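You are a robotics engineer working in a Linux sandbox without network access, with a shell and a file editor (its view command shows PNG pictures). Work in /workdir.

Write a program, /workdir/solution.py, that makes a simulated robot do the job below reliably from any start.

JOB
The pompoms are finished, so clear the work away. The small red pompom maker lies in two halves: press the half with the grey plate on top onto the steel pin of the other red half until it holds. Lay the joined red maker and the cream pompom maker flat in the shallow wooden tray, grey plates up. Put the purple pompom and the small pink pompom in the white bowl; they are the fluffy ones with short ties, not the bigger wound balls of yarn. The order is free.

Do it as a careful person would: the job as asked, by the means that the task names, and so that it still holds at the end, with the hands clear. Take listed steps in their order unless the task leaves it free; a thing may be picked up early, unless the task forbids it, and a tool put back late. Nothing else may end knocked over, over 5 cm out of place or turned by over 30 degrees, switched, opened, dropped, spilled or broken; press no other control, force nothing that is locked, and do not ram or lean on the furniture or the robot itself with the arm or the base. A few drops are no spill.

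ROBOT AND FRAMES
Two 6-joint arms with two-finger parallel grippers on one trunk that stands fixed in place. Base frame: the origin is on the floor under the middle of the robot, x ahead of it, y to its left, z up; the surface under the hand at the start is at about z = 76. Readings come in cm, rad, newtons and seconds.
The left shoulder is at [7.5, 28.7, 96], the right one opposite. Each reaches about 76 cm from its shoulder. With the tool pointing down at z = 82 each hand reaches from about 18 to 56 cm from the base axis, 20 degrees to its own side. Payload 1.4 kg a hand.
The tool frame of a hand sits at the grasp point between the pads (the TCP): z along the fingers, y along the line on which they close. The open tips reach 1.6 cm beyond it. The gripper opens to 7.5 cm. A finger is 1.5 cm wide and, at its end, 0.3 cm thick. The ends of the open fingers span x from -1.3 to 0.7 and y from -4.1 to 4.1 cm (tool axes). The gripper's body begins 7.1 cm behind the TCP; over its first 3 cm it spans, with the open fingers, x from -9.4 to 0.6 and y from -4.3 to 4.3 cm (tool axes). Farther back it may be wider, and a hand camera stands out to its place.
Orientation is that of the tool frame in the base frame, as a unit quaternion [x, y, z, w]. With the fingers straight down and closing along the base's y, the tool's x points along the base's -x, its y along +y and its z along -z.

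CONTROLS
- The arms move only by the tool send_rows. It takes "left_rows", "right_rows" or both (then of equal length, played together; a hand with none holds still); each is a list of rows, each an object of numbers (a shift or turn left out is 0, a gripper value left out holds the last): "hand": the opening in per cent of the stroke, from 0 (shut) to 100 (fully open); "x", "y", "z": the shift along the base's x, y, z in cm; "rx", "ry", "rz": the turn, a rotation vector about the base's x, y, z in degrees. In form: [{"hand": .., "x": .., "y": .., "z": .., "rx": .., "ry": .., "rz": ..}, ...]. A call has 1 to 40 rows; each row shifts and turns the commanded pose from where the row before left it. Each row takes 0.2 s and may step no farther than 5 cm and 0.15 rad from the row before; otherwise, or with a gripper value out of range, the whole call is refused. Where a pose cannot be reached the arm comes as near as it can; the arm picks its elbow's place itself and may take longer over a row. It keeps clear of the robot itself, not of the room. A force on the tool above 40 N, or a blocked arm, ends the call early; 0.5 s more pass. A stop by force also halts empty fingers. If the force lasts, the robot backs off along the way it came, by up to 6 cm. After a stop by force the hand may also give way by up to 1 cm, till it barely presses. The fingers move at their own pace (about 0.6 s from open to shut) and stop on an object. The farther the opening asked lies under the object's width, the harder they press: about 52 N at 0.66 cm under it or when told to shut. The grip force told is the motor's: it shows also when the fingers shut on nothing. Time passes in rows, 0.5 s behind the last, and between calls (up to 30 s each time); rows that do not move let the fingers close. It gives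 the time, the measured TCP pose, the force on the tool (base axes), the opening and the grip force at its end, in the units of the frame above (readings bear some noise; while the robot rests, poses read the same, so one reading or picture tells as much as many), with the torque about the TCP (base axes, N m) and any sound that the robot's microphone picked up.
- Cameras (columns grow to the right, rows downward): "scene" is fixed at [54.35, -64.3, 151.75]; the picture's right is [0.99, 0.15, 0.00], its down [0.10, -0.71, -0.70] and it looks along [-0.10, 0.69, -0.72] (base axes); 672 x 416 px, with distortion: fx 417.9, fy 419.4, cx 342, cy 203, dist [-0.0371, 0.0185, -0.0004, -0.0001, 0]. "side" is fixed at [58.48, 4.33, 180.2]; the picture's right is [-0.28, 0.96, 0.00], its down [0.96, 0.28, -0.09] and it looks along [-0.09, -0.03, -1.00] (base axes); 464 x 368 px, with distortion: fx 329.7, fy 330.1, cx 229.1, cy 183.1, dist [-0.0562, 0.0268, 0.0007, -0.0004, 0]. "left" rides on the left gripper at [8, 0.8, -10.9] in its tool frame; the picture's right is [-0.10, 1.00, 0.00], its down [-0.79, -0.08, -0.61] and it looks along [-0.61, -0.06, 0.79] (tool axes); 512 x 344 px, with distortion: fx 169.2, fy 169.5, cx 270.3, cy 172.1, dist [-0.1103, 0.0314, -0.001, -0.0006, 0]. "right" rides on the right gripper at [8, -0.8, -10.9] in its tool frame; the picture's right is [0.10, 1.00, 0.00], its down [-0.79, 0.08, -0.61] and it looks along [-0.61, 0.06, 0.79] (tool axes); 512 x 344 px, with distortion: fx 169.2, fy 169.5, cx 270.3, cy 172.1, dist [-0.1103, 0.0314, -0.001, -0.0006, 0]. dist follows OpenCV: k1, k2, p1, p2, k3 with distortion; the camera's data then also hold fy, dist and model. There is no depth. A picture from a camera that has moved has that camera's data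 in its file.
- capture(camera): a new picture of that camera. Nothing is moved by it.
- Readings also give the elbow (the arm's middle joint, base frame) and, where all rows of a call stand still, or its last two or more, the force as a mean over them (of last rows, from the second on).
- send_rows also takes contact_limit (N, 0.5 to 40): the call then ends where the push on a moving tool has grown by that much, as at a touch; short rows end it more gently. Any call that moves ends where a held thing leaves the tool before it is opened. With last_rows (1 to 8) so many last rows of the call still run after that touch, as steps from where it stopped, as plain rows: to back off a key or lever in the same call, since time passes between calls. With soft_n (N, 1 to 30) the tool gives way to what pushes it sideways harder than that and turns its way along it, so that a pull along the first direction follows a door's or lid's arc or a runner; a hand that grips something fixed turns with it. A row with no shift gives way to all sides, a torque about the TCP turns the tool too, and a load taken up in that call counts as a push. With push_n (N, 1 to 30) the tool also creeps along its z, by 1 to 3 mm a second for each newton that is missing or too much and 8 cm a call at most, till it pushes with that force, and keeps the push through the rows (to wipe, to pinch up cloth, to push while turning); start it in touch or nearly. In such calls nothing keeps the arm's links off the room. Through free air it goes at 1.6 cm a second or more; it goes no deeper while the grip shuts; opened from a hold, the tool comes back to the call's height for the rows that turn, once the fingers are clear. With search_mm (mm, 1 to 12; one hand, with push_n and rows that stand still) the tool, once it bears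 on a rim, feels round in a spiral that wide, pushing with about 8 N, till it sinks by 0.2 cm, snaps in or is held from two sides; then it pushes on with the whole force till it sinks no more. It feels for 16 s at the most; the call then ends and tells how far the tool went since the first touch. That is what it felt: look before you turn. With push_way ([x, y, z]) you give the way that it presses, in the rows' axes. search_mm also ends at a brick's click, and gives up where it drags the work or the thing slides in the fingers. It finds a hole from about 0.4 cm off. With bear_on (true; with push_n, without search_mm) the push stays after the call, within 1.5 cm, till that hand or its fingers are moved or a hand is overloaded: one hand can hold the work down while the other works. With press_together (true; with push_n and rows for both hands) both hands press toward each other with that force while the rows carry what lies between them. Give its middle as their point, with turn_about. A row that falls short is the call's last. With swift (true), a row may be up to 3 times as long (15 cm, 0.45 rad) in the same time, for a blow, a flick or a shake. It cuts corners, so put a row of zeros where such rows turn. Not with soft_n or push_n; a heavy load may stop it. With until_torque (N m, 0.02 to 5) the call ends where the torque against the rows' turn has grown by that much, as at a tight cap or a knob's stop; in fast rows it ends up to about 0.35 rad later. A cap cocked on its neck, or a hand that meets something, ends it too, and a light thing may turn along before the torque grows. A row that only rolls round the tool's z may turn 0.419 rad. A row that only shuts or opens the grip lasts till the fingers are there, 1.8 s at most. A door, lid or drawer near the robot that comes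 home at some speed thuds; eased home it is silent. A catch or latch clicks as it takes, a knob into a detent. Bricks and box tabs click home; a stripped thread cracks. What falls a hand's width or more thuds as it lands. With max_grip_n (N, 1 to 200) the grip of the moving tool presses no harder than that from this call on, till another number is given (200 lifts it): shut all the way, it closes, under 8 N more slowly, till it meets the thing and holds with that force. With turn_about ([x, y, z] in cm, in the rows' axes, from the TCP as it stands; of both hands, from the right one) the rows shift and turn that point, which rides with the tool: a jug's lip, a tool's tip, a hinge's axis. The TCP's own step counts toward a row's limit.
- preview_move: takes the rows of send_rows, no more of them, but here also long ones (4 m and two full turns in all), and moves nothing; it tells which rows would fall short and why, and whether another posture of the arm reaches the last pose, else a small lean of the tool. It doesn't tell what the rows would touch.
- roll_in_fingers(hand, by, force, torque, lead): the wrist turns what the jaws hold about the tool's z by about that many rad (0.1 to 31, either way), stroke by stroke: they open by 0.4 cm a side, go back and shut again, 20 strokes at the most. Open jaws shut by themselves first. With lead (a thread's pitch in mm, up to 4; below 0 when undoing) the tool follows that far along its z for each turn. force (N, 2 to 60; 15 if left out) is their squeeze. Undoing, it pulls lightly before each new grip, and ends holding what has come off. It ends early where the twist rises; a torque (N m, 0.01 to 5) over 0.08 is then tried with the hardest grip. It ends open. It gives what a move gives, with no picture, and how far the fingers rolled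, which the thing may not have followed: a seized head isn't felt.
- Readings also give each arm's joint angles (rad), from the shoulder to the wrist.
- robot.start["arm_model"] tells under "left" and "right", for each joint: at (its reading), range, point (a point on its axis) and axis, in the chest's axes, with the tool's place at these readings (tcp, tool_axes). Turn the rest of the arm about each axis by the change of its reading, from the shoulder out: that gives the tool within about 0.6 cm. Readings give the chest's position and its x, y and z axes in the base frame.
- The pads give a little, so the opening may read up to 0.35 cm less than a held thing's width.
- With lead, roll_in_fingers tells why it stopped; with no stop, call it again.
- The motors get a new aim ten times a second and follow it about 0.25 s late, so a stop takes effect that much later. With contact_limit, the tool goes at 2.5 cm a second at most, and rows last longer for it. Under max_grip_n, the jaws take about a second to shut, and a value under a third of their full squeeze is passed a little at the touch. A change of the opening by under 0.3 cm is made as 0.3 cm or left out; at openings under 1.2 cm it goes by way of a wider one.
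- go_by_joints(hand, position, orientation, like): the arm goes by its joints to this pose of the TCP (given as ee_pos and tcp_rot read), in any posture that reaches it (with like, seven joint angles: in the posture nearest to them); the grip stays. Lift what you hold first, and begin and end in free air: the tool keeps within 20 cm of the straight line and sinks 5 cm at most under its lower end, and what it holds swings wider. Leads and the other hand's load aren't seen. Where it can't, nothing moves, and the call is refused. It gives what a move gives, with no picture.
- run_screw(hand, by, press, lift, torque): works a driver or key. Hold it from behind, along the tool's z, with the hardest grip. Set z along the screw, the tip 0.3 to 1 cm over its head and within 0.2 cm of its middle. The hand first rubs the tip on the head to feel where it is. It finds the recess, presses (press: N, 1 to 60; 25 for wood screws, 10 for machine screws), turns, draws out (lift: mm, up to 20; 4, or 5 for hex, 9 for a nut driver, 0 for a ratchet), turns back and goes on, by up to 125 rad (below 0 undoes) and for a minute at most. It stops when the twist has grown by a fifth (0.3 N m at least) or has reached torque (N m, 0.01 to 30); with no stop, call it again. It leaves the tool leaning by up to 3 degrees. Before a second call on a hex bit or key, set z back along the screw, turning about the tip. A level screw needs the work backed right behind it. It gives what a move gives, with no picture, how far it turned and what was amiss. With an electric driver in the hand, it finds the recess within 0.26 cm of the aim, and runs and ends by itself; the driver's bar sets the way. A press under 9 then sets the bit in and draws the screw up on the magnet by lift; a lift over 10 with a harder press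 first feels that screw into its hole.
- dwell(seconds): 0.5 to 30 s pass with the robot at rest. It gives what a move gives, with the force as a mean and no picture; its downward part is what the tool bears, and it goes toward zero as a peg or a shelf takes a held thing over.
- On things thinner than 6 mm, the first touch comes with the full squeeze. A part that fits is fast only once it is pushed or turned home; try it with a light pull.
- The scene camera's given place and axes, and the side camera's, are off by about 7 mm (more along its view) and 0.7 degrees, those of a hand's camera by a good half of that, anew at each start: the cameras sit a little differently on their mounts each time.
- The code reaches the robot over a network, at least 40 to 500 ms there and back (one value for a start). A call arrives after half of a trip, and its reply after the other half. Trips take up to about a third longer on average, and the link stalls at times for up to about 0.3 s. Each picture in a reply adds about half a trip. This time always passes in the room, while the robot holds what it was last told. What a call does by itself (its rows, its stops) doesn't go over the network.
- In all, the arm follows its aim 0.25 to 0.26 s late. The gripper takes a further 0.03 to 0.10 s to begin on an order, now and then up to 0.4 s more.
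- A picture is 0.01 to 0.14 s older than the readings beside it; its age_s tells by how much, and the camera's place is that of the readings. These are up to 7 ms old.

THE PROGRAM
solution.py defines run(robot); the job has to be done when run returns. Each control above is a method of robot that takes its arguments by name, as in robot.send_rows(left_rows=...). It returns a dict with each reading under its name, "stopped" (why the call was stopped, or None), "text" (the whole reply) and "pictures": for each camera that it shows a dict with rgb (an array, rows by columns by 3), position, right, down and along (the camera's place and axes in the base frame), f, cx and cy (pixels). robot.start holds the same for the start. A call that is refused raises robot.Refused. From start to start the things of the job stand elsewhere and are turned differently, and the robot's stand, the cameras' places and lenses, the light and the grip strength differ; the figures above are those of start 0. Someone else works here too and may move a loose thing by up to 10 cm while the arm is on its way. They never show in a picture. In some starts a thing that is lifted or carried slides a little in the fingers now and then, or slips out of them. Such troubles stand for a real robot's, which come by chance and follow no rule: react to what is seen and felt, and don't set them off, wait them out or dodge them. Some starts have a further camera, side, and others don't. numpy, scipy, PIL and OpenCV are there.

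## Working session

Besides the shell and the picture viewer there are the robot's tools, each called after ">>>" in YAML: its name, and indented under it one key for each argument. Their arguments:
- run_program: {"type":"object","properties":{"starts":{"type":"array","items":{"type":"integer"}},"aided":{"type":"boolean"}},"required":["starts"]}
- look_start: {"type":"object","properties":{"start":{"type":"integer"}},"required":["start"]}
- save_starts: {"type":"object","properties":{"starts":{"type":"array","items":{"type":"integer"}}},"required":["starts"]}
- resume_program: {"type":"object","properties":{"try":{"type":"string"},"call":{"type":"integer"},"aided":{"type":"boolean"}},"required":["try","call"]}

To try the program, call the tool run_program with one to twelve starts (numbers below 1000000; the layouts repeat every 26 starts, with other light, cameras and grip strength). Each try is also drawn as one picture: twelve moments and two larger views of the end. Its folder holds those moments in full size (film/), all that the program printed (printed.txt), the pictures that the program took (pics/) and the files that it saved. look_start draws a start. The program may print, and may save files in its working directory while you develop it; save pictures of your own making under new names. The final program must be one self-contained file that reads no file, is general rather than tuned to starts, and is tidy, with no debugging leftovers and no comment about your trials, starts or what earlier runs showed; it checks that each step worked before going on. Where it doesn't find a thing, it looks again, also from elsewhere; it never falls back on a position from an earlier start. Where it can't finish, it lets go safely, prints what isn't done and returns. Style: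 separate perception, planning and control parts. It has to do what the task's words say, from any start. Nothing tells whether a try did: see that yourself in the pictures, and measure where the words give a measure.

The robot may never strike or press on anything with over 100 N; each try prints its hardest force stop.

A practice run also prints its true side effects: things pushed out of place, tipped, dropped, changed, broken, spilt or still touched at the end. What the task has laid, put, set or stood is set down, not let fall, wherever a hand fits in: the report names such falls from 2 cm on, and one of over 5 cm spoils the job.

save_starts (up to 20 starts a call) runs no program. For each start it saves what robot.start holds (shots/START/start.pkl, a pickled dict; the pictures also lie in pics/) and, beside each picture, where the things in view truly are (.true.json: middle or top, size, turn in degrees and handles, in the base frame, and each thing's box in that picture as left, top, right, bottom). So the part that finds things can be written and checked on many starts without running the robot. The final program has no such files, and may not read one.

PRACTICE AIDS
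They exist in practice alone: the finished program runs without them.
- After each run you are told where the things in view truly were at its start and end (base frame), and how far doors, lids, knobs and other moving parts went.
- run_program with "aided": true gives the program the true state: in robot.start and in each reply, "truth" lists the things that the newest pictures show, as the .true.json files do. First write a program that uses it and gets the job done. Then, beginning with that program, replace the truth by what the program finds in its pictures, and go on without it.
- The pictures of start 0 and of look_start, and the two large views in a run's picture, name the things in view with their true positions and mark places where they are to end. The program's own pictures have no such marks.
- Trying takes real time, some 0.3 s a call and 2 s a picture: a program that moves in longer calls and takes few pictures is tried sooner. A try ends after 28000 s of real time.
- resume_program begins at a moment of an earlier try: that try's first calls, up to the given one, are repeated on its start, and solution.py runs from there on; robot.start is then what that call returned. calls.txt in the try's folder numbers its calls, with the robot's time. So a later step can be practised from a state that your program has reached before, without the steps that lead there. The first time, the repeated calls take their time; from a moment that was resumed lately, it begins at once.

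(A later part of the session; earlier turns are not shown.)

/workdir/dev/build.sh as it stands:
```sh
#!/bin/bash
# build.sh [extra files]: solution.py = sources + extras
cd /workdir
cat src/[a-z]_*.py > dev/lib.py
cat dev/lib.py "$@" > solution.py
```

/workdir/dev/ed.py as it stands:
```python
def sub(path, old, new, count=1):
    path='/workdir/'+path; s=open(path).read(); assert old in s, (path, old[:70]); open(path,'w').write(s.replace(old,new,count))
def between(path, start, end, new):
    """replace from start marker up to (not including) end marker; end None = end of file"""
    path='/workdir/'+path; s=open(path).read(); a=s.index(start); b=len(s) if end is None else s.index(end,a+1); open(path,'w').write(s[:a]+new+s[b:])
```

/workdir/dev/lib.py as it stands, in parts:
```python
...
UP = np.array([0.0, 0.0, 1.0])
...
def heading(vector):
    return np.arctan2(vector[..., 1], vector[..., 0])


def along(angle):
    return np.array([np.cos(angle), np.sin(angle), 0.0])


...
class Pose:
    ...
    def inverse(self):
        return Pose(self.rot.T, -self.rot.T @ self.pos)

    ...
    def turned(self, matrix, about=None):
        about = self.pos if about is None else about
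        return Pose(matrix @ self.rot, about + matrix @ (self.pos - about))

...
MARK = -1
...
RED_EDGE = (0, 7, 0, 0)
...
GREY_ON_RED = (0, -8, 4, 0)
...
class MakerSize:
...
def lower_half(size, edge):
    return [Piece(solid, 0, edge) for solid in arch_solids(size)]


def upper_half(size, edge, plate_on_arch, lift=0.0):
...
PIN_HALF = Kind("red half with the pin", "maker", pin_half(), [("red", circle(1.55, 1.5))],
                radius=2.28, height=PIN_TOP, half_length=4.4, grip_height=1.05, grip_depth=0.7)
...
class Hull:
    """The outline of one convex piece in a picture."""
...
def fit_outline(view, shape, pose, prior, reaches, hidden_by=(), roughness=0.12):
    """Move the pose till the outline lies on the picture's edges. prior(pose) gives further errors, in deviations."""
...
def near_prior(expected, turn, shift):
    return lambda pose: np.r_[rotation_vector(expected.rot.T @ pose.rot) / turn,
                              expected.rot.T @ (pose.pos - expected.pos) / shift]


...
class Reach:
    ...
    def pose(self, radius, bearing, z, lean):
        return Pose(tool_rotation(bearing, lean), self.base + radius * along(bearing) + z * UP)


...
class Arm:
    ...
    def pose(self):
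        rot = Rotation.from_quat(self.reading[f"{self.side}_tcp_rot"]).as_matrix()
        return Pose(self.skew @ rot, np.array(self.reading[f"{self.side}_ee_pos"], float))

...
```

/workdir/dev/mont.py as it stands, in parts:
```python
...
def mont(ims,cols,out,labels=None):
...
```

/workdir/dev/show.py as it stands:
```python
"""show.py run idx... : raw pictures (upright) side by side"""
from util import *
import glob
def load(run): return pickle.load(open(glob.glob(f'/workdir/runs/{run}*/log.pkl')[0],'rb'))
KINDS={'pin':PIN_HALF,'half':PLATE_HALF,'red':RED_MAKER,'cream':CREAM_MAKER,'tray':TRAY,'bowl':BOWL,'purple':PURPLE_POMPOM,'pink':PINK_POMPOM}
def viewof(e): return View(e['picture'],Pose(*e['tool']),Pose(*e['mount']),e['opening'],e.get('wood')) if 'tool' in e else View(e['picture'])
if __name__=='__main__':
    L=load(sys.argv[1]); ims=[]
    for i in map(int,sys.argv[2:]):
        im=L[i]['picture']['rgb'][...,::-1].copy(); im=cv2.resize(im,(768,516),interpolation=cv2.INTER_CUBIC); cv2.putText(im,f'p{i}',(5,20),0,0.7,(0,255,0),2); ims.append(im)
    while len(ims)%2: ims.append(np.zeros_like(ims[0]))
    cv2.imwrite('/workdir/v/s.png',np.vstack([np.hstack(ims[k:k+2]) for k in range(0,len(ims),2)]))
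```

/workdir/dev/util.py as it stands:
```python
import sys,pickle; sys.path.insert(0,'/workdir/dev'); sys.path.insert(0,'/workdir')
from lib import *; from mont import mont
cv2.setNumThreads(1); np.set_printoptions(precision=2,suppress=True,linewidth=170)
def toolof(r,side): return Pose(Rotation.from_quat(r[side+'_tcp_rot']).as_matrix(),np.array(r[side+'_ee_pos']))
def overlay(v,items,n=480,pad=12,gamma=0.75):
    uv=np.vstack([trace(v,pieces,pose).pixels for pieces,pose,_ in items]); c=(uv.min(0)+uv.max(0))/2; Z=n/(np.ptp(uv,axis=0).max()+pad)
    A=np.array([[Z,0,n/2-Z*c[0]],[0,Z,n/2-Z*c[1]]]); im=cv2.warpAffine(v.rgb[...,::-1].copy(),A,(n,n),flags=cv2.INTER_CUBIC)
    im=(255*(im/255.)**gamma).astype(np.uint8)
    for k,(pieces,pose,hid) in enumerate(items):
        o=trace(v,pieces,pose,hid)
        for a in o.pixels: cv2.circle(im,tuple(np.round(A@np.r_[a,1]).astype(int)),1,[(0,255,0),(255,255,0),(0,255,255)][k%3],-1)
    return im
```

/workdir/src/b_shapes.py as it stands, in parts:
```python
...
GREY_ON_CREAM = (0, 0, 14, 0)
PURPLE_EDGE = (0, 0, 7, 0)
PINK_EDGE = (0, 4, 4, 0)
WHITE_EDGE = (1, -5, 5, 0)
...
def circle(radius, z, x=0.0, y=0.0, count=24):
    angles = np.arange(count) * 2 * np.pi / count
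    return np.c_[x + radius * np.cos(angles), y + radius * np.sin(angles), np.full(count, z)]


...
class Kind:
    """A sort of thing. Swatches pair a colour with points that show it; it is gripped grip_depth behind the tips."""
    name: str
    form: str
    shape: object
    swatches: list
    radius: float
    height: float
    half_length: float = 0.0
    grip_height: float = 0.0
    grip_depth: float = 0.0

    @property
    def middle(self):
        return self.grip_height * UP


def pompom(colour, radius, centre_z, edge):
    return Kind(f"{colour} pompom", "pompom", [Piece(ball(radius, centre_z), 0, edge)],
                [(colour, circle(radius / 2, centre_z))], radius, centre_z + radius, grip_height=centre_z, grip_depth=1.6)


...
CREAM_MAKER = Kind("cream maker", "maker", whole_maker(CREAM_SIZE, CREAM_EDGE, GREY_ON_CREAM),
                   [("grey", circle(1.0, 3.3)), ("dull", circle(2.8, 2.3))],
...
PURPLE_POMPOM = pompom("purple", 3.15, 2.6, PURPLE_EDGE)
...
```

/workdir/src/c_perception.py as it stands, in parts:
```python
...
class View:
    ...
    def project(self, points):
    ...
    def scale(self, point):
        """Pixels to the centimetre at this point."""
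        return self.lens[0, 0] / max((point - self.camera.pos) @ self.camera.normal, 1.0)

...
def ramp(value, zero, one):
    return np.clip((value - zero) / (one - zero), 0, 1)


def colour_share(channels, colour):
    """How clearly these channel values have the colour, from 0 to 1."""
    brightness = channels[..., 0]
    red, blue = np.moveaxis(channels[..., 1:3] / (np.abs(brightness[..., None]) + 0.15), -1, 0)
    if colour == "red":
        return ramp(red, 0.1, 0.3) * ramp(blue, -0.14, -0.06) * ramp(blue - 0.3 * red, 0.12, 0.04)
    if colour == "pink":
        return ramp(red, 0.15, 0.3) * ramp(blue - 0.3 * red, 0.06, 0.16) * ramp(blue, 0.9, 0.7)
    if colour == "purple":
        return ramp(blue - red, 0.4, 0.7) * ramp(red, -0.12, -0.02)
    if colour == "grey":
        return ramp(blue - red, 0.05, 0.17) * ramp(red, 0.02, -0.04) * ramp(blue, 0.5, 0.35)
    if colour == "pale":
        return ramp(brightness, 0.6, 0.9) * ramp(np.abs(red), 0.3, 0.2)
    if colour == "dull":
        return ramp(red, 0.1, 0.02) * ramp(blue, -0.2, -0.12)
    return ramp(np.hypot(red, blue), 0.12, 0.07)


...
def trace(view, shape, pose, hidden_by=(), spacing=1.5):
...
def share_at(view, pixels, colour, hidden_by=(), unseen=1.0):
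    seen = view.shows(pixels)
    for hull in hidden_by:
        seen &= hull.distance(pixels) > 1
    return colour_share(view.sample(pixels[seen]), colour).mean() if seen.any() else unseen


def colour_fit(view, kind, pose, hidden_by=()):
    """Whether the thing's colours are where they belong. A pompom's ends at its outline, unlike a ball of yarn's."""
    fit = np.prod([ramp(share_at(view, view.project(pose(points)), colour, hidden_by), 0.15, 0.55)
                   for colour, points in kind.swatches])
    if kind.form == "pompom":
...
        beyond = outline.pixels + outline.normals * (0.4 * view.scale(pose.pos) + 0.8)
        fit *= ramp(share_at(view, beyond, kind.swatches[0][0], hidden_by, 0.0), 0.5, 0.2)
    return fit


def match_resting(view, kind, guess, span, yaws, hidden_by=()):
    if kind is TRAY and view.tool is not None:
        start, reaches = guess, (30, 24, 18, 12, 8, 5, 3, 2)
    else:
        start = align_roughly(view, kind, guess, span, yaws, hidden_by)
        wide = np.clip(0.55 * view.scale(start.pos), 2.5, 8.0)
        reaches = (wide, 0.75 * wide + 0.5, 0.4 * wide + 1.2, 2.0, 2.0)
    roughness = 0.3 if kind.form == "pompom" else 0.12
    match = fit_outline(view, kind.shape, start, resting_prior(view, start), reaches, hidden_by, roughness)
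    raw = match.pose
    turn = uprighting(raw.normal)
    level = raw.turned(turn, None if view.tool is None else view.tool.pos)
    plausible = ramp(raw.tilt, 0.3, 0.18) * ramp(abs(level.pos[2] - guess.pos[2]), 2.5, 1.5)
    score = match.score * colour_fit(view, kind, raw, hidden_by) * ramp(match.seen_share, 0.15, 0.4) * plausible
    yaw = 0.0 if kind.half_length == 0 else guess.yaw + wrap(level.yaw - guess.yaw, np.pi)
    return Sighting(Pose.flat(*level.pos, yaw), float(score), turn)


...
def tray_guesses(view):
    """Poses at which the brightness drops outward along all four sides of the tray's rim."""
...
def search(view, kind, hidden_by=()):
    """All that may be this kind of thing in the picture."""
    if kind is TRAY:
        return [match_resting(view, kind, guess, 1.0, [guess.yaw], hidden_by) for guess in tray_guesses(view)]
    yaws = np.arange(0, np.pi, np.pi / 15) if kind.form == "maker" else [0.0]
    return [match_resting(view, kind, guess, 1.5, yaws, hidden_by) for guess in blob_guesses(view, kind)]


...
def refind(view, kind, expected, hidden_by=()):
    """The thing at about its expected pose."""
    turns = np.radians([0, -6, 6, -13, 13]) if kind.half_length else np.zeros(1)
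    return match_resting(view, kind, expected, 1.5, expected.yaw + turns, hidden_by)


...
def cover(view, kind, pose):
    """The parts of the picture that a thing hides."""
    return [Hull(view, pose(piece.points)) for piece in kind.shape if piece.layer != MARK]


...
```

View /workdir/v/a.png

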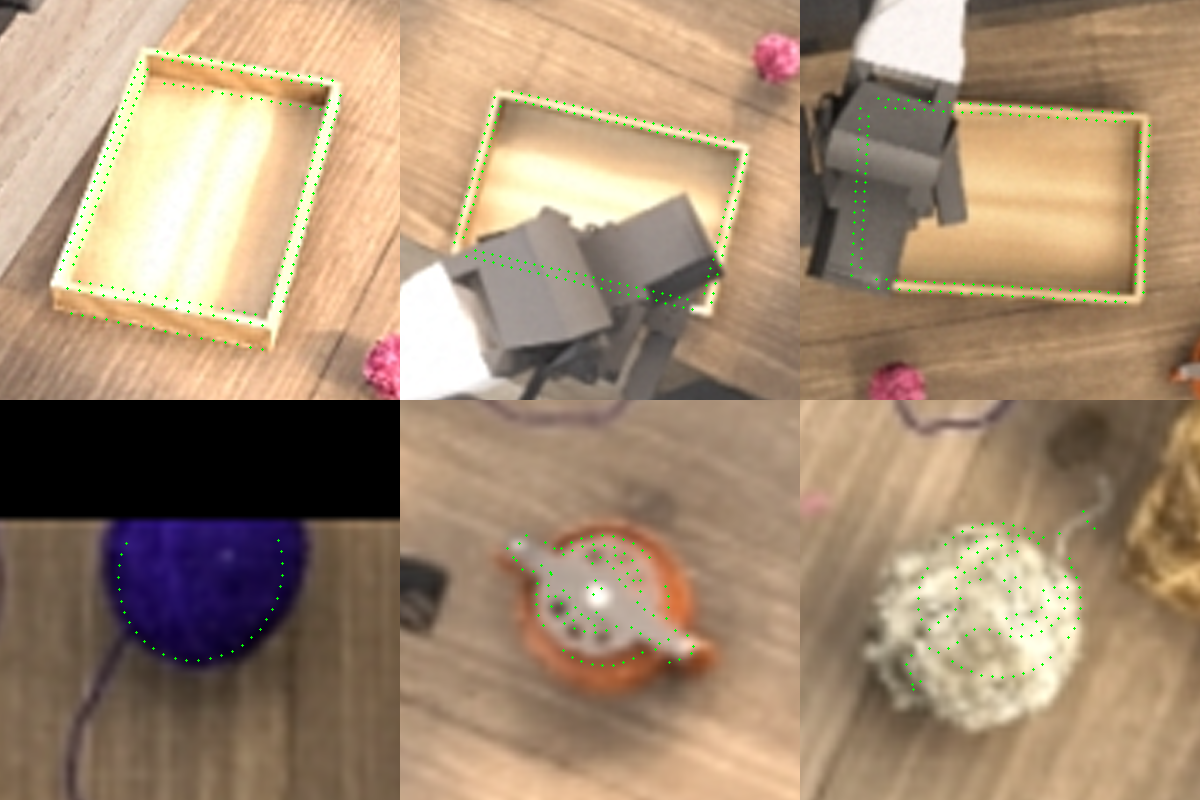

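```bash
cd /workdir/dev && python3 - <<'E'
from ed import *
B='src/b_shapes.py'; C='src/c_perception.py'
sub(B,'''    """A sort of thing. Swatches pair a colour with points that show it; it is gripped grip_depth behind the tips."""''','''    """A sort of thing. Swatches pair a colour with points that show it; confined colours end at its outline.

    It is gripped at grip_height, grip_depth behind the fingertips.
    """''')
sub(B,'''    grip_depth: float = 0.0

''','''    grip_depth: float = 0.0
    confined: tuple = ()

''')
sub(B,'''                [(colour, circle(radius / 2, centre_z))], radius, centre_z + radius, grip_height=centre_z, grip_depth=1.6)''','''                [(colour, circle(radius / 2, centre_z))], radius, centre_z + radius,
                grip_height=centre_z, grip_depth=1.6, confined=(colour,))''')
sub(B,'''                   [("grey", circle(1.0, 3.3)), ("dull", circle(2.8, 2.3))],
                   radius=3.28, height=3.3, half_length=5.4, grip_height=1.6, grip_depth=1.15)''','''                   [("grey", circle(1.0, 3.3))], radius=3.28, height=3.3, half_length=5.4,
                   grip_height=1.6, grip_depth=1.15, confined=("grey", "orange"))''')
sub(C,'''    if colour == "dull":
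        return ramp(red, 0.1, 0.02) * ramp(blue, -0.2, -0.12)
''','''    if colour == "orange":
        return ramp(red, 0.15, 0.3) * ramp(blue, 0.0, -0.1)
''')
between(C,"def colour_fit","def match_resting",'''def colour_fit(view, kind, pose, hidden_by=()):
    """Whether the thing's colours are where they belong and end where it ends, unlike those of a bigger thing."""
    fit = np.prod([ramp(share_at(view, view.project(pose(points)), colour, hidden_by), 0.15, 0.55)
                   for colour, points in kind.swatches])
    for colour in kind.confined:
        outline = trace(view, kind.shape, pose, hidden_by)
        beyond = outline.pixels + outline.normals * (0.4 * view.scale(pose.pos) + 0.8)
        fit *= ramp(share_at(view, beyond, colour, [*hidden_by, *cover(view, kind, pose)], 0.0), 0.6, 0.2)
    return fit


''')
sub(C,'''    score = match.score * colour_fit(view, kind, raw, hidden_by) * ramp(match.seen_share, 0.15, 0.4) * plausible''','''    seen_enough = ramp(match.seen_share, *((0.3, 0.9) if view.tool is None else (0.12, 0.35)))
    score = match.score * colour_fit(view, kind, raw, hidden_by) * seen_enough * plausible''')
sub(C,'''[match_resting(view, kind, guess, 1.0, [guess.yaw], hidden_by) for guess in tray_guesses(view)]''','''[refind(view, kind, guess, hidden_by) for guess in tray_guesses(view)]''')
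sub(C,"turns = np.radians([0, -6, 6, -13, 13])","turns = np.radians([0, -3, 3, -7, 7, -13, 13])")
E
./build.sh dev/trace.py; python3 t3.py "range(40)" cream,purple,tray | cut -c1-200; cat > t12.py <<'E'
from show import *
L=load('009')
for k,idx in (('cream',(67,68,69,78)),('purple',(81,82,83,88,108)),('pink',(116,117,118))):
  for i in idx:
    e=L[i]; e['wood']=np.array([124,101,75.]); v=viewof(e); s=refind(v,KINDS[k],Pose(*e['world'][k])); raw=s.pose.turned(s.turn.T,v.tool.pos); print(k,i,round(s.score,2),round(colour_fit(v,KINDS[k],raw),2),s.pose.pos)
E
python3 t12.py
```

```text
cream score [0.49 0.59 0.69 0.76 0.8 ] err [0.11 0.33 0.85 1.81 4.16] yaw [0.   0.07 0.51 1.29 3.43] false [0.   0.08 0.23 0.43 0.55] t 0.72
purple score [0.58 0.73 0.79 0.88 0.91] err [0.06 0.25 0.83 1.93 4.57] yaw [0. 0. 0. 0. 0.] false [0.   0.   0.   0.27 0.65] t 0.05
tray score [0.   0.66 0.76 0.85 0.91] err [0.19 0.38 0.96 2.   3.94] yaw [0.   0.04 0.29 0.68 1.03] false [0.   0.15 0.33 0.45 0.52] t 1.03
     1 side 0 nan 0 0.3 [62. -7.]
     17 side 0.55 2.0 0 0.47 [30. 36.]
cream 67 0.7 1.0 [56.94 -3.08 76.38]
cream 68 0.71 1.0 [56.98 -3.16 76.31]
cream 69 0.72 1.0 [57.08 -3.39 76.32]
cream 78 0.65 1.0 [37.19 15.   76.88]
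purple 81 0.89 1.0 [65.56 -9.61 76.97]
purple 82 0.78 1.0 [65.93 -9.53 76.71]
purple 83 0.38 1.0 [ 63.27 -10.09  76.26]
purple 88 0.39 1.0 [ 63.01 -10.42  76.1 ]
purple 108 0.64 1.0 [66.13 -9.48 76.52]
pink 116 0.86 1.0 [52.85 10.27 77.11]
pink 117 0.81 1.0 [52.78 10.53 76.97]
pink 118 0.7 1.0 [53.07 10.85 76.73]
```

```bash
cd /workdir/dev && python3 - <<'E'
from ed import *
B='src/b_shapes.py'
sub(B,"PURPLE_EDGE = (0, 0, 7, 0)","PURPLE_EDGE = (-1, 0, 1.5, -2)"); sub(B,"PINK_EDGE = (0, 4, 4, 0)","PINK_EDGE = (0, 5, 2, 0)")
E
./build.sh dev/trace.py; python3 t12.py | tail -8; python3 t3.py "range(40)" purple,pink | cut -c1-200; cat > t13.py <<'E'
from show import *
L=load('009'); ims=[]
for k,i in (('purple',81),('purple',82),('purple',83),('pink',116),('pink',117),('pink',118)):
    e=L[i]; e['wood']=np.array([124,101,75.]); v=viewof(e); s=refind(v,KINDS[k],Pose(*e['world'][k])); raw=s.pose.turned(s.turn.T,v.tool.pos); ims.append(overlay(v,[(KINDS[k].shape,raw,())],n=330,pad=24)[::-1,::-1])
mont(ims,3,'/workdir/v/a.png')
E
python3 t13.py
```

```text
purple 81 0.95 1.0 [65.69 -9.66 76.95]
purple 82 0.95 1.0 [65.94 -9.56 76.77]
purple 83 0.85 1.0 [66.02 -9.56 76.87]
purple 88 0.86 1.0 [66.03 -9.4  76.75]
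purple 108 0.89 1.0 [65.83 -9.54 76.59]
pink 116 0.83 1.0 [52.77 10.18 77.12]
pink 117 0.8 1.0 [52.71 10.49 77.01]
pink 118 0.72 1.0 [52.96 10.75 76.73]
purple score [0.65 0.83 0.9  0.96 0.97] err [0.11 0.29 0.82 1.85 4.32] yaw [0. 0. 0. 0. 0.] false [0.   0.   0.02 0.21 0.32] t 0.05
pink score [0.78 0.82 0.89 0.92 0.97] err [0.12 0.29 0.82 2.01 3.88] yaw [0. 0. 0. 0. 0.] false [0. 0. 0. 0. 0.] t 0.04
```

View /workdir/v/a.png

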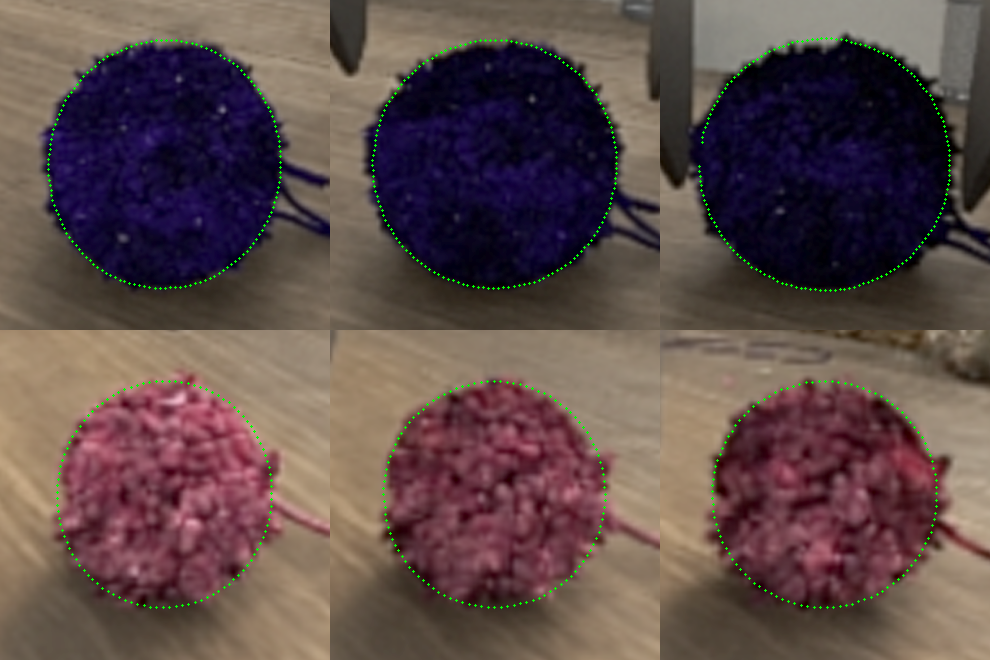

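```bash
cd /workdir/dev && cat > t14.py <<'E'
from show import *
import lib
D=[(load('008'),(6,7,8)),(load('009'),(6,7,8,9,10))]
for ring,hs,disc in ((2.28,1,1.68),(2.32,1,1.68),(2.32,1.01,1.68),(2.28,1,1.65),(2.31,1,1.66)):
    ps=MakerSize(ring,3.25*hs,1.68,.54,.24,1.19,.27); pin=lower_half(ps,RED_EDGE)+PIN_HALF.shape[-3:]
    pl=upper_half(MakerSize(2.28,3.25,disc,.54,.24,1.19,.27),RED_EDGE,GREY_ON_RED); E=[]
    for L,idx in D:
        e=L[5]; v=viewof(e); ex=v.tool@Pose(*e['hold']).inverse(); m=fit_outline(v,pl,ex,near_prior(ex,.08,.4),(4,3,2,2,2)); hold=m.pose.inverse()@v.tool
        for i in idx:
            e=L[i]; v=viewof(e); plate=v.tool@hold.inverse(); p=Pose(*L[7]['world']['pin']) if i==6 else Pose(*e['world']['pin'])
            hid=[Hull(v,plate(q.points)) for q in pl if q.layer!=MARK]
            b=fit_outline(v,pin,p,near_prior(p,0.015,0.3),(6,4,3,2,2),hid); t=np.array(e['truth']['half']['centre'])-[43,-10.3,76.8]
            d=plate.pos-b.pose.pos-t; f=along(heading(v.tool.rot[:,1])-np.pi/2); E.append([d@f,d@np.cross(UP,f),d[2]])
    E=np.array(E); print(ring,hs,disc,'mean fwd/left/up',E.mean(0),'sd',E.std(0),'holdscore',round(m.score,2),hold.inverse().pos)
print(E)
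E
python3 t14.py
```

```text
2.28 1 1.68 mean fwd/left/up [ 0.14 -0.13 -0.41] sd [0.19 0.07 0.03] holdscore 0.87 [-0.07  0.01  1.84]
2.32 1 1.68 mean fwd/left/up [ 0.08 -0.14 -0.33] sd [0.19 0.07 0.07] holdscore 0.87 [-0.07  0.01  1.84]
2.32 1.01 1.68 mean fwd/left/up [ 0.08 -0.14 -0.32] sd [0.19 0.07 0.07] holdscore 0.87 [-0.07  0.01  1.84]
2.28 1 1.65 mean fwd/left/up [ 0.12 -0.14 -0.35] sd [0.19 0.07 0.03] holdscore 0.85 [-0.05  0.01  1.78]
2.31 1 1.66 mean fwd/left/up [ 0.08 -0.14 -0.31] sd [0.19 0.07 0.05] holdscore 0.86 [-0.06  0.01  1.81]
[[-0.15 -0.07 -0.23]
 [-0.14 -0.12 -0.3 ]
 [-0.04 -0.04 -0.39]
 [-0.09 -0.07 -0.23]
 [ 0.25 -0.22 -0.29]
 [ 0.27 -0.18 -0.35]
 [ 0.29 -0.2  -0.36]
 [ 0.25 -0.21 -0.33]]
```

```bash
cd /workdir && wc -l src/* dev/*.py && cat src/a_geometry.py src/b_shapes.py
```

```text
    89 src/a_geometry.py
   212 src/b_shapes.py
   464 src/c_perception.py
   354 src/d_planning.py
   132 src/e_control.py
   290 src/f_job.py
    81 dev/base.py
    17 dev/cam.py
    25 dev/e1.py
    34 dev/e2.py
    16 dev/e3.py
    41 dev/e4.py
    16 dev/e5.py
     5 dev/ed.py
    62 dev/eng0.py
    21 dev/f1.py
    47 dev/f2.py
    16 dev/fing.py
  1541 dev/lib.py
    11 dev/mont.py
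    80 dev/shape.py
    12 dev/show.py
    12 dev/t1.py
     7 dev/t10.py
    11 dev/t11.py
     5 dev/t12.py
     5 dev/t13.py
    15 dev/t14.py
    35 dev/t2.py
    25 dev/t3.py
    28 dev/t4.py
    30 dev/t5.py
    10 dev/t6.py
    11 dev/t7.py
    14 dev/t8.py
    11 dev/t9.py
    77 dev/trace.py
    12 dev/util.py
     9 dev/zoom.py
  3883 total
"""Clear the pompom work away: join the red maker, lay both makers in the tray, put both pompoms in the bowl.

The parts are geometry, shapes, perception, planning, control and the job itself. Lengths are in cm, angles in rad.
"""
import itertools
from collections import Counter
from contextlib import suppress
from dataclasses import dataclass
from functools import partial

import cv2
import numpy as np
from scipy.spatial.transform import Rotation

TABLE_Z = 76.0
UP = np.array([0.0, 0.0, 1.0])
SIDES = ("right", "left")


# ======================================================================================================== geometry

def rotation(vector):
    return cv2.Rodrigues(np.asarray(vector, float))[0]


def rotation_vector(matrix):
    return Rotation.from_matrix(matrix).as_rotvec()


def wrap(angle, period=2 * np.pi):
    return (angle + period / 2) % period - period / 2


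def length(vector):
    return np.linalg.norm(vector, axis=-1)


def heading(vector):
    return np.arctan2(vector[..., 1], vector[..., 0])


def along(angle):
    return np.array([np.cos(angle), np.sin(angle), 0.0])


def uprighting(normal):
    """The least rotation that turns the normal straight up."""
    axis = np.cross(normal, UP)
    return rotation(axis * np.arctan2(length(axis), normal[2]) / (length(axis) + 1e-12))


@dataclass(frozen=True)
class Pose:
    rot: np.ndarray
    pos: np.ndarray

    @staticmethod
    def flat(x, y, z, yaw=0.0):
        return Pose(rotation(yaw * UP), np.array([x, y, z], float))

    def __call__(self, points):
        return np.asarray(points, float) @ self.rot.T + self.pos

    def __matmul__(self, other):
        return Pose(self.rot @ other.rot, self(other.pos))

    def inverse(self):
        return Pose(self.rot.T, -self.rot.T @ self.pos)

    def shifted(self, step):
        return Pose(self.rot, self.pos + step)

    def turned(self, matrix, about=None):
        about = self.pos if about is None else about
        return Pose(matrix @ self.rot, about + matrix @ (self.pos - about))

    @property
    def normal(self):
        return self.rot[:, 2]

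    @property
    def yaw(self):
        return heading(self.rot[:, 0])

    @property
    def tilt(self):
        return np.arccos(np.clip(self.rot[2, 2], -1, 1))


# ========================================================================================================== shapes
# A thing's outline is that of a few convex pieces. Its frame stands on the table under its middle, x along its length.

MARK = -1

# How a picture's channels (brightness, red minus green, blue minus green, yellowness) drop outward across an edge.
RED_EDGE = (0, 7, 0, 0)
NOT_RED_EDGE = (0, -7, 0, 0)
GREY_EDGE = (0, -6, 6, 0)
GREY_ON_RED = (0, -8, 4, 0)
CREAM_EDGE = (0, -20, 3, 0)
GREY_ON_CREAM = (0, 0, 14, 0)
PURPLE_EDGE = (-1, 0, 1.5, -2)
PINK_EDGE = (0, 5, 2, 0)
WHITE_EDGE = (1, -5, 5, 0)
WHITE_RIM_EDGE = (4, -3, 3, 0)
YELLOW_EDGE = (0, 0, 0, 20)
DARK_EDGE = (-7, 0, 0, 0)
BRIGHT_EDGE = (6.5, 0, 0, 0)
SHADED_EDGE = (-4, 0, 0, 0)


@dataclass(frozen=True)
class Piece:
    """Pieces of one layer merge and hide those of lower layers; a mark hides nothing and is hidden by nothing."""
    points: np.ndarray
    layer: int
    edge: tuple
    edge_on_lower: tuple = None

    def moved(self, pose):
        return Piece(pose(self.points), self.layer, self.edge, self.edge_on_lower)


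@dataclass(frozen=True)
class Strips:
    """Long flat faces, as points on their edges: each with the point across the face, its run, facing and edge."""
    points: np.ndarray
    across: np.ndarray
    runs: np.ndarray
    facings: np.ndarray
    edges: np.ndarray


def circle(radius, z, x=0.0, y=0.0, count=24):
    angles = np.arange(count) * 2 * np.pi / count
    return np.c_[x + radius * np.cos(angles), y + radius * np.sin(angles), np.full(count, z)]


def lathe(profile, x=0.0, count=24):
    return np.vstack([circle(radius, z, x, 0.0, count) for radius, z in profile])


def prism(corners, *heights):
    return np.array([[x, y, z] for x, y in corners for z in heights], float)


def rectangle(half_x, half_y):
    return [(half_x, half_y), (-half_x, half_y), (-half_x, -half_y), (half_x, -half_y)]


def both_ends(points):
    return [points, points * [-1, -1, 1]]


def ball(radius, centre_z):
    rings = [(radius * np.cos(a), centre_z + radius * np.sin(a)) for a in np.linspace(-1.5, 1.5, 15)]
    return lathe(rings, count=32)


@dataclass(frozen=True)
class MakerSize:
    ring: float
    hinge: float
    disc: float
    bar: float
    hole: float
    hole_at: float
    logo: float


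RED_SIZE = MakerSize(ring=2.28, hinge=3.25, disc=1.68, bar=0.54, hole=0.24, hole_at=1.19, logo=0.27)
CREAM_SIZE = MakerSize(ring=3.28, hinge=4.25, disc=2.42, bar=0.56, hole=0.36, hole_at=1.72, logo=0.38)
HALF_HEIGHT = 1.6
JOINED_LIFT = 1.7
PIN_TOP = 2.6


def arch_solids(size):
    """The coloured parts of a half that lies on its plate."""
    ring, hinge = size.ring, size.hinge
    solids = [lathe([(ring, 0.79), (ring, 1.3), (ring - 0.1, 1.44), (ring - 0.35, 1.55), (ring - 0.7, 1.6)], count=64)]
    solids += both_ends(prism([(ring - 0.3, -0.3), (ring - 0.3, 0.3), (hinge, -0.3), (hinge, 0.3)], 0.24, 1.46))
    solids += both_ends(lathe([(0.49, 0.22), (0.49, 1.5)], hinge))
    tab = [(hinge + 0.35, 0.35), (hinge + 0.35, 0.5), (hinge + 1.03, 0.65), (hinge + 1.03, 0.79)]
    return solids + both_ends(prism(tab, 0.32, 1.46))


def lower_half(size, edge):
    return [Piece(solid, 0, edge) for solid in arch_solids(size)]


def upper_half(size, edge, plate_on_arch, lift=0.0):
    bar = [(size.bar, 0.0), (size.bar, 0.29)]
    plate = [lathe([(size.disc, 0.04), (size.disc, 0.08)], count=48),
             np.vstack([lathe(bar, size.hinge), lathe(bar, -size.hinge)])]
    hole_angles = [side * np.pi / 2 + step * 0.694 for side in (1, -1) for step in (-1, 0, 1)]
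    pieces = lower_half(size, edge) + [Piece(solid, 1, GREY_EDGE, plate_on_arch) for solid in plate]
    pieces += [Piece(circle(size.hole, 0.04, *size.hole_at * along(a)[:2]), MARK, DARK_EDGE) for a in hole_angles]
    pieces.append(Piece(circle(size.logo, 0.0), MARK, BRIGHT_EDGE))
    mirror = Pose(np.diag([1.0, 1.0, -1.0]), (HALF_HEIGHT + lift) * UP)
    return [piece.moved(mirror) for piece in pieces]


def pin_half():
    marks = [circle(0.87, 1.39, count=32)] + both_ends(circle(0.19, 1.48, RED_SIZE.hinge))
    return lower_half(RED_SIZE, RED_EDGE) + [Piece(mark, MARK, NOT_RED_EDGE) for mark in marks]


def whole_maker(size, edge, plate_on_arch):
    return lower_half(size, edge) + upper_half(size, edge, plate_on_arch, JOINED_LIFT)


def tray_strips():
    """The rim and the inner and outer walls of the tray."""
    outer, inner = (prism(rectangle(*half_size), 0.0) for half_size in (TRAY_OUTER, TRAY_INNER))
    rows = []
    for a, b in zip(range(4), (1, 2, 3, 0)):
        run = (outer[b] - outer[a]) / length(outer[b] - outer[a])
        outward = np.cross(run, UP)
        for share in np.linspace(0.06, 0.94, int(length(outer[b] - outer[a]))):
            outside, inside = (corners[a] + share * (corners[b] - corners[a]) for corners in (outer, inner))
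            outside_top, inside_top = outside + TRAY_HEIGHT * UP, inside + TRAY_HEIGHT * UP
            for one, other, facing, edge in [(outside_top, inside_top, UP, BRIGHT_EDGE),
                                             (outside_top, outside, outward, YELLOW_EDGE),
                                             (inside_top, inside + TRAY_FLOOR * UP, -outward, YELLOW_EDGE)]:
                rows += [(one, other, run, facing, edge), (other, one, run, facing, edge)]
    return Strips(*(np.array(column, float) for column in zip(*rows)))


@dataclass(frozen=True, eq=False)
class Kind:
    """A sort of thing. Swatches pair a colour with points that show it; confined colours end at its outline.

    It is gripped at grip_height, grip_depth behind the fingertips.
    """
    name: str
    form: str
    shape: object
    swatches: list
    radius: float
    height: float
    half_length: float = 0.0
    grip_height: float = 0.0
    grip_depth: float = 0.0
    confined: tuple = ()

    @property
    def middle(self):
        return self.grip_height * UP


def pompom(colour, radius, centre_z, edge):
    return Kind(f"{colour} pompom", "pompom", [Piece(ball(radius, centre_z), 0, edge)],
                [(colour, circle(radius / 2, centre_z))], radius, centre_z + radius,
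                grip_height=centre_z, grip_depth=1.6, confined=(colour,))


TRAY_OUTER, TRAY_INNER, TRAY_FLOOR, TRAY_HEIGHT = np.array([13.0, 8.5]), np.array([12.2, 7.7]), 0.3, 3.0
BOWL_OUTSIDE = np.array([(3.0, 0.0), (4.6, 1.0), (6.1, 2.7), (7.1, 4.8), (7.5, 6.8)])
BOWL_INSIDE = np.array([(2.7, 0.8), (4.4, 1.5), (5.7, 2.9), (6.7, 4.9), (7.1, 6.8)])
BOWL_RIM = circle(*BOWL_OUTSIDE[-1], count=48)

PIN_HALF = Kind("red half with the pin", "maker", pin_half(), [("red", circle(1.55, 1.5))],
                radius=2.28, height=PIN_TOP, half_length=4.4, grip_height=1.05, grip_depth=0.7)
PLATE_HALF = Kind("red half with the grey plate", "maker", upper_half(RED_SIZE, RED_EDGE, GREY_ON_RED),
                  [("grey", circle(0.6, 1.6))],
                  radius=2.28, height=1.6, half_length=4.4, grip_height=0.6, grip_depth=0.45)
RED_MAKER = Kind("red maker", "maker", whole_maker(RED_SIZE, RED_EDGE, GREY_ON_RED), [("grey", circle(0.6, 3.3))],
                 radius=2.28, height=3.3, half_length=4.4, grip_height=1.6, grip_depth=1.15)
CREAM_MAKER = Kind("cream maker", "maker", whole_maker(CREAM_SIZE, CREAM_EDGE, GREY_ON_CREAM),
                   [("grey", circle(1.0, 3.3))], radius=3.28, height=3.3, half_length=5.4,
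                   grip_height=1.6, grip_depth=1.15, confined=("grey", "orange"))
PURPLE_POMPOM = pompom("purple", 3.15, 2.6, PURPLE_EDGE)
PINK_POMPOM = pompom("pink", 2.25, 2.0, PINK_EDGE)
BOWL = Kind("white bowl", "bowl",
            [Piece(lathe(BOWL_OUTSIDE, count=48), 0, WHITE_EDGE), Piece(BOWL_RIM, MARK, WHITE_RIM_EDGE)],
            [("grey", circle(6.0, 6.8))], radius=7.5, height=6.8)
TRAY = Kind("wooden tray", "tray", tray_strips(), [("pale", circle(5.0, 1.5))],
            radius=TRAY_OUTER[1], height=TRAY_HEIGHT, half_length=TRAY_OUTER[0])
HOMES = {RED_MAKER: TRAY, CREAM_MAKER: TRAY, PURPLE_POMPOM: BOWL, PINK_POMPOM: BOWL}

# The hand, in its tool frame. A finger's sections are (z, least x, thickness); its straight edge lies at FINGER_EDGE.
FULL_OPENING = 7.5
FINGER_EDGE = 0.6
FINGER_SECTIONS = [(1.6, -0.6, 0.22), (0.0, -2.05, 0.5), (-1.0, -2.7, 0.68), (-2.0, -3.4, 1.08), (-4.0, -6.0, 1.93),
                   (-5.5, -9.4, 2.6)]
CAMERA_BOX = np.array([8.7, 0.0, -12.0])


def finger_solids(opening, sections=FINGER_SECTIONS):
    solids = []
    for side, pair in itertools.product((1, -1), zip(sections, sections[1:])):
        solids.append(np.array([[x, side * (opening / 2 + y), z] for z, least, thickness in pair
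                                for x in (least, FINGER_EDGE) for y in (0.0, thickness)]))
    return solids


def hand_solids(opening):
    return finger_solids(opening) + [prism([(-9.4, -5.0), (-9.4, 5.0), (0.8, -5.0), (0.8, 5.0)], -5.2, -10.0)]
```

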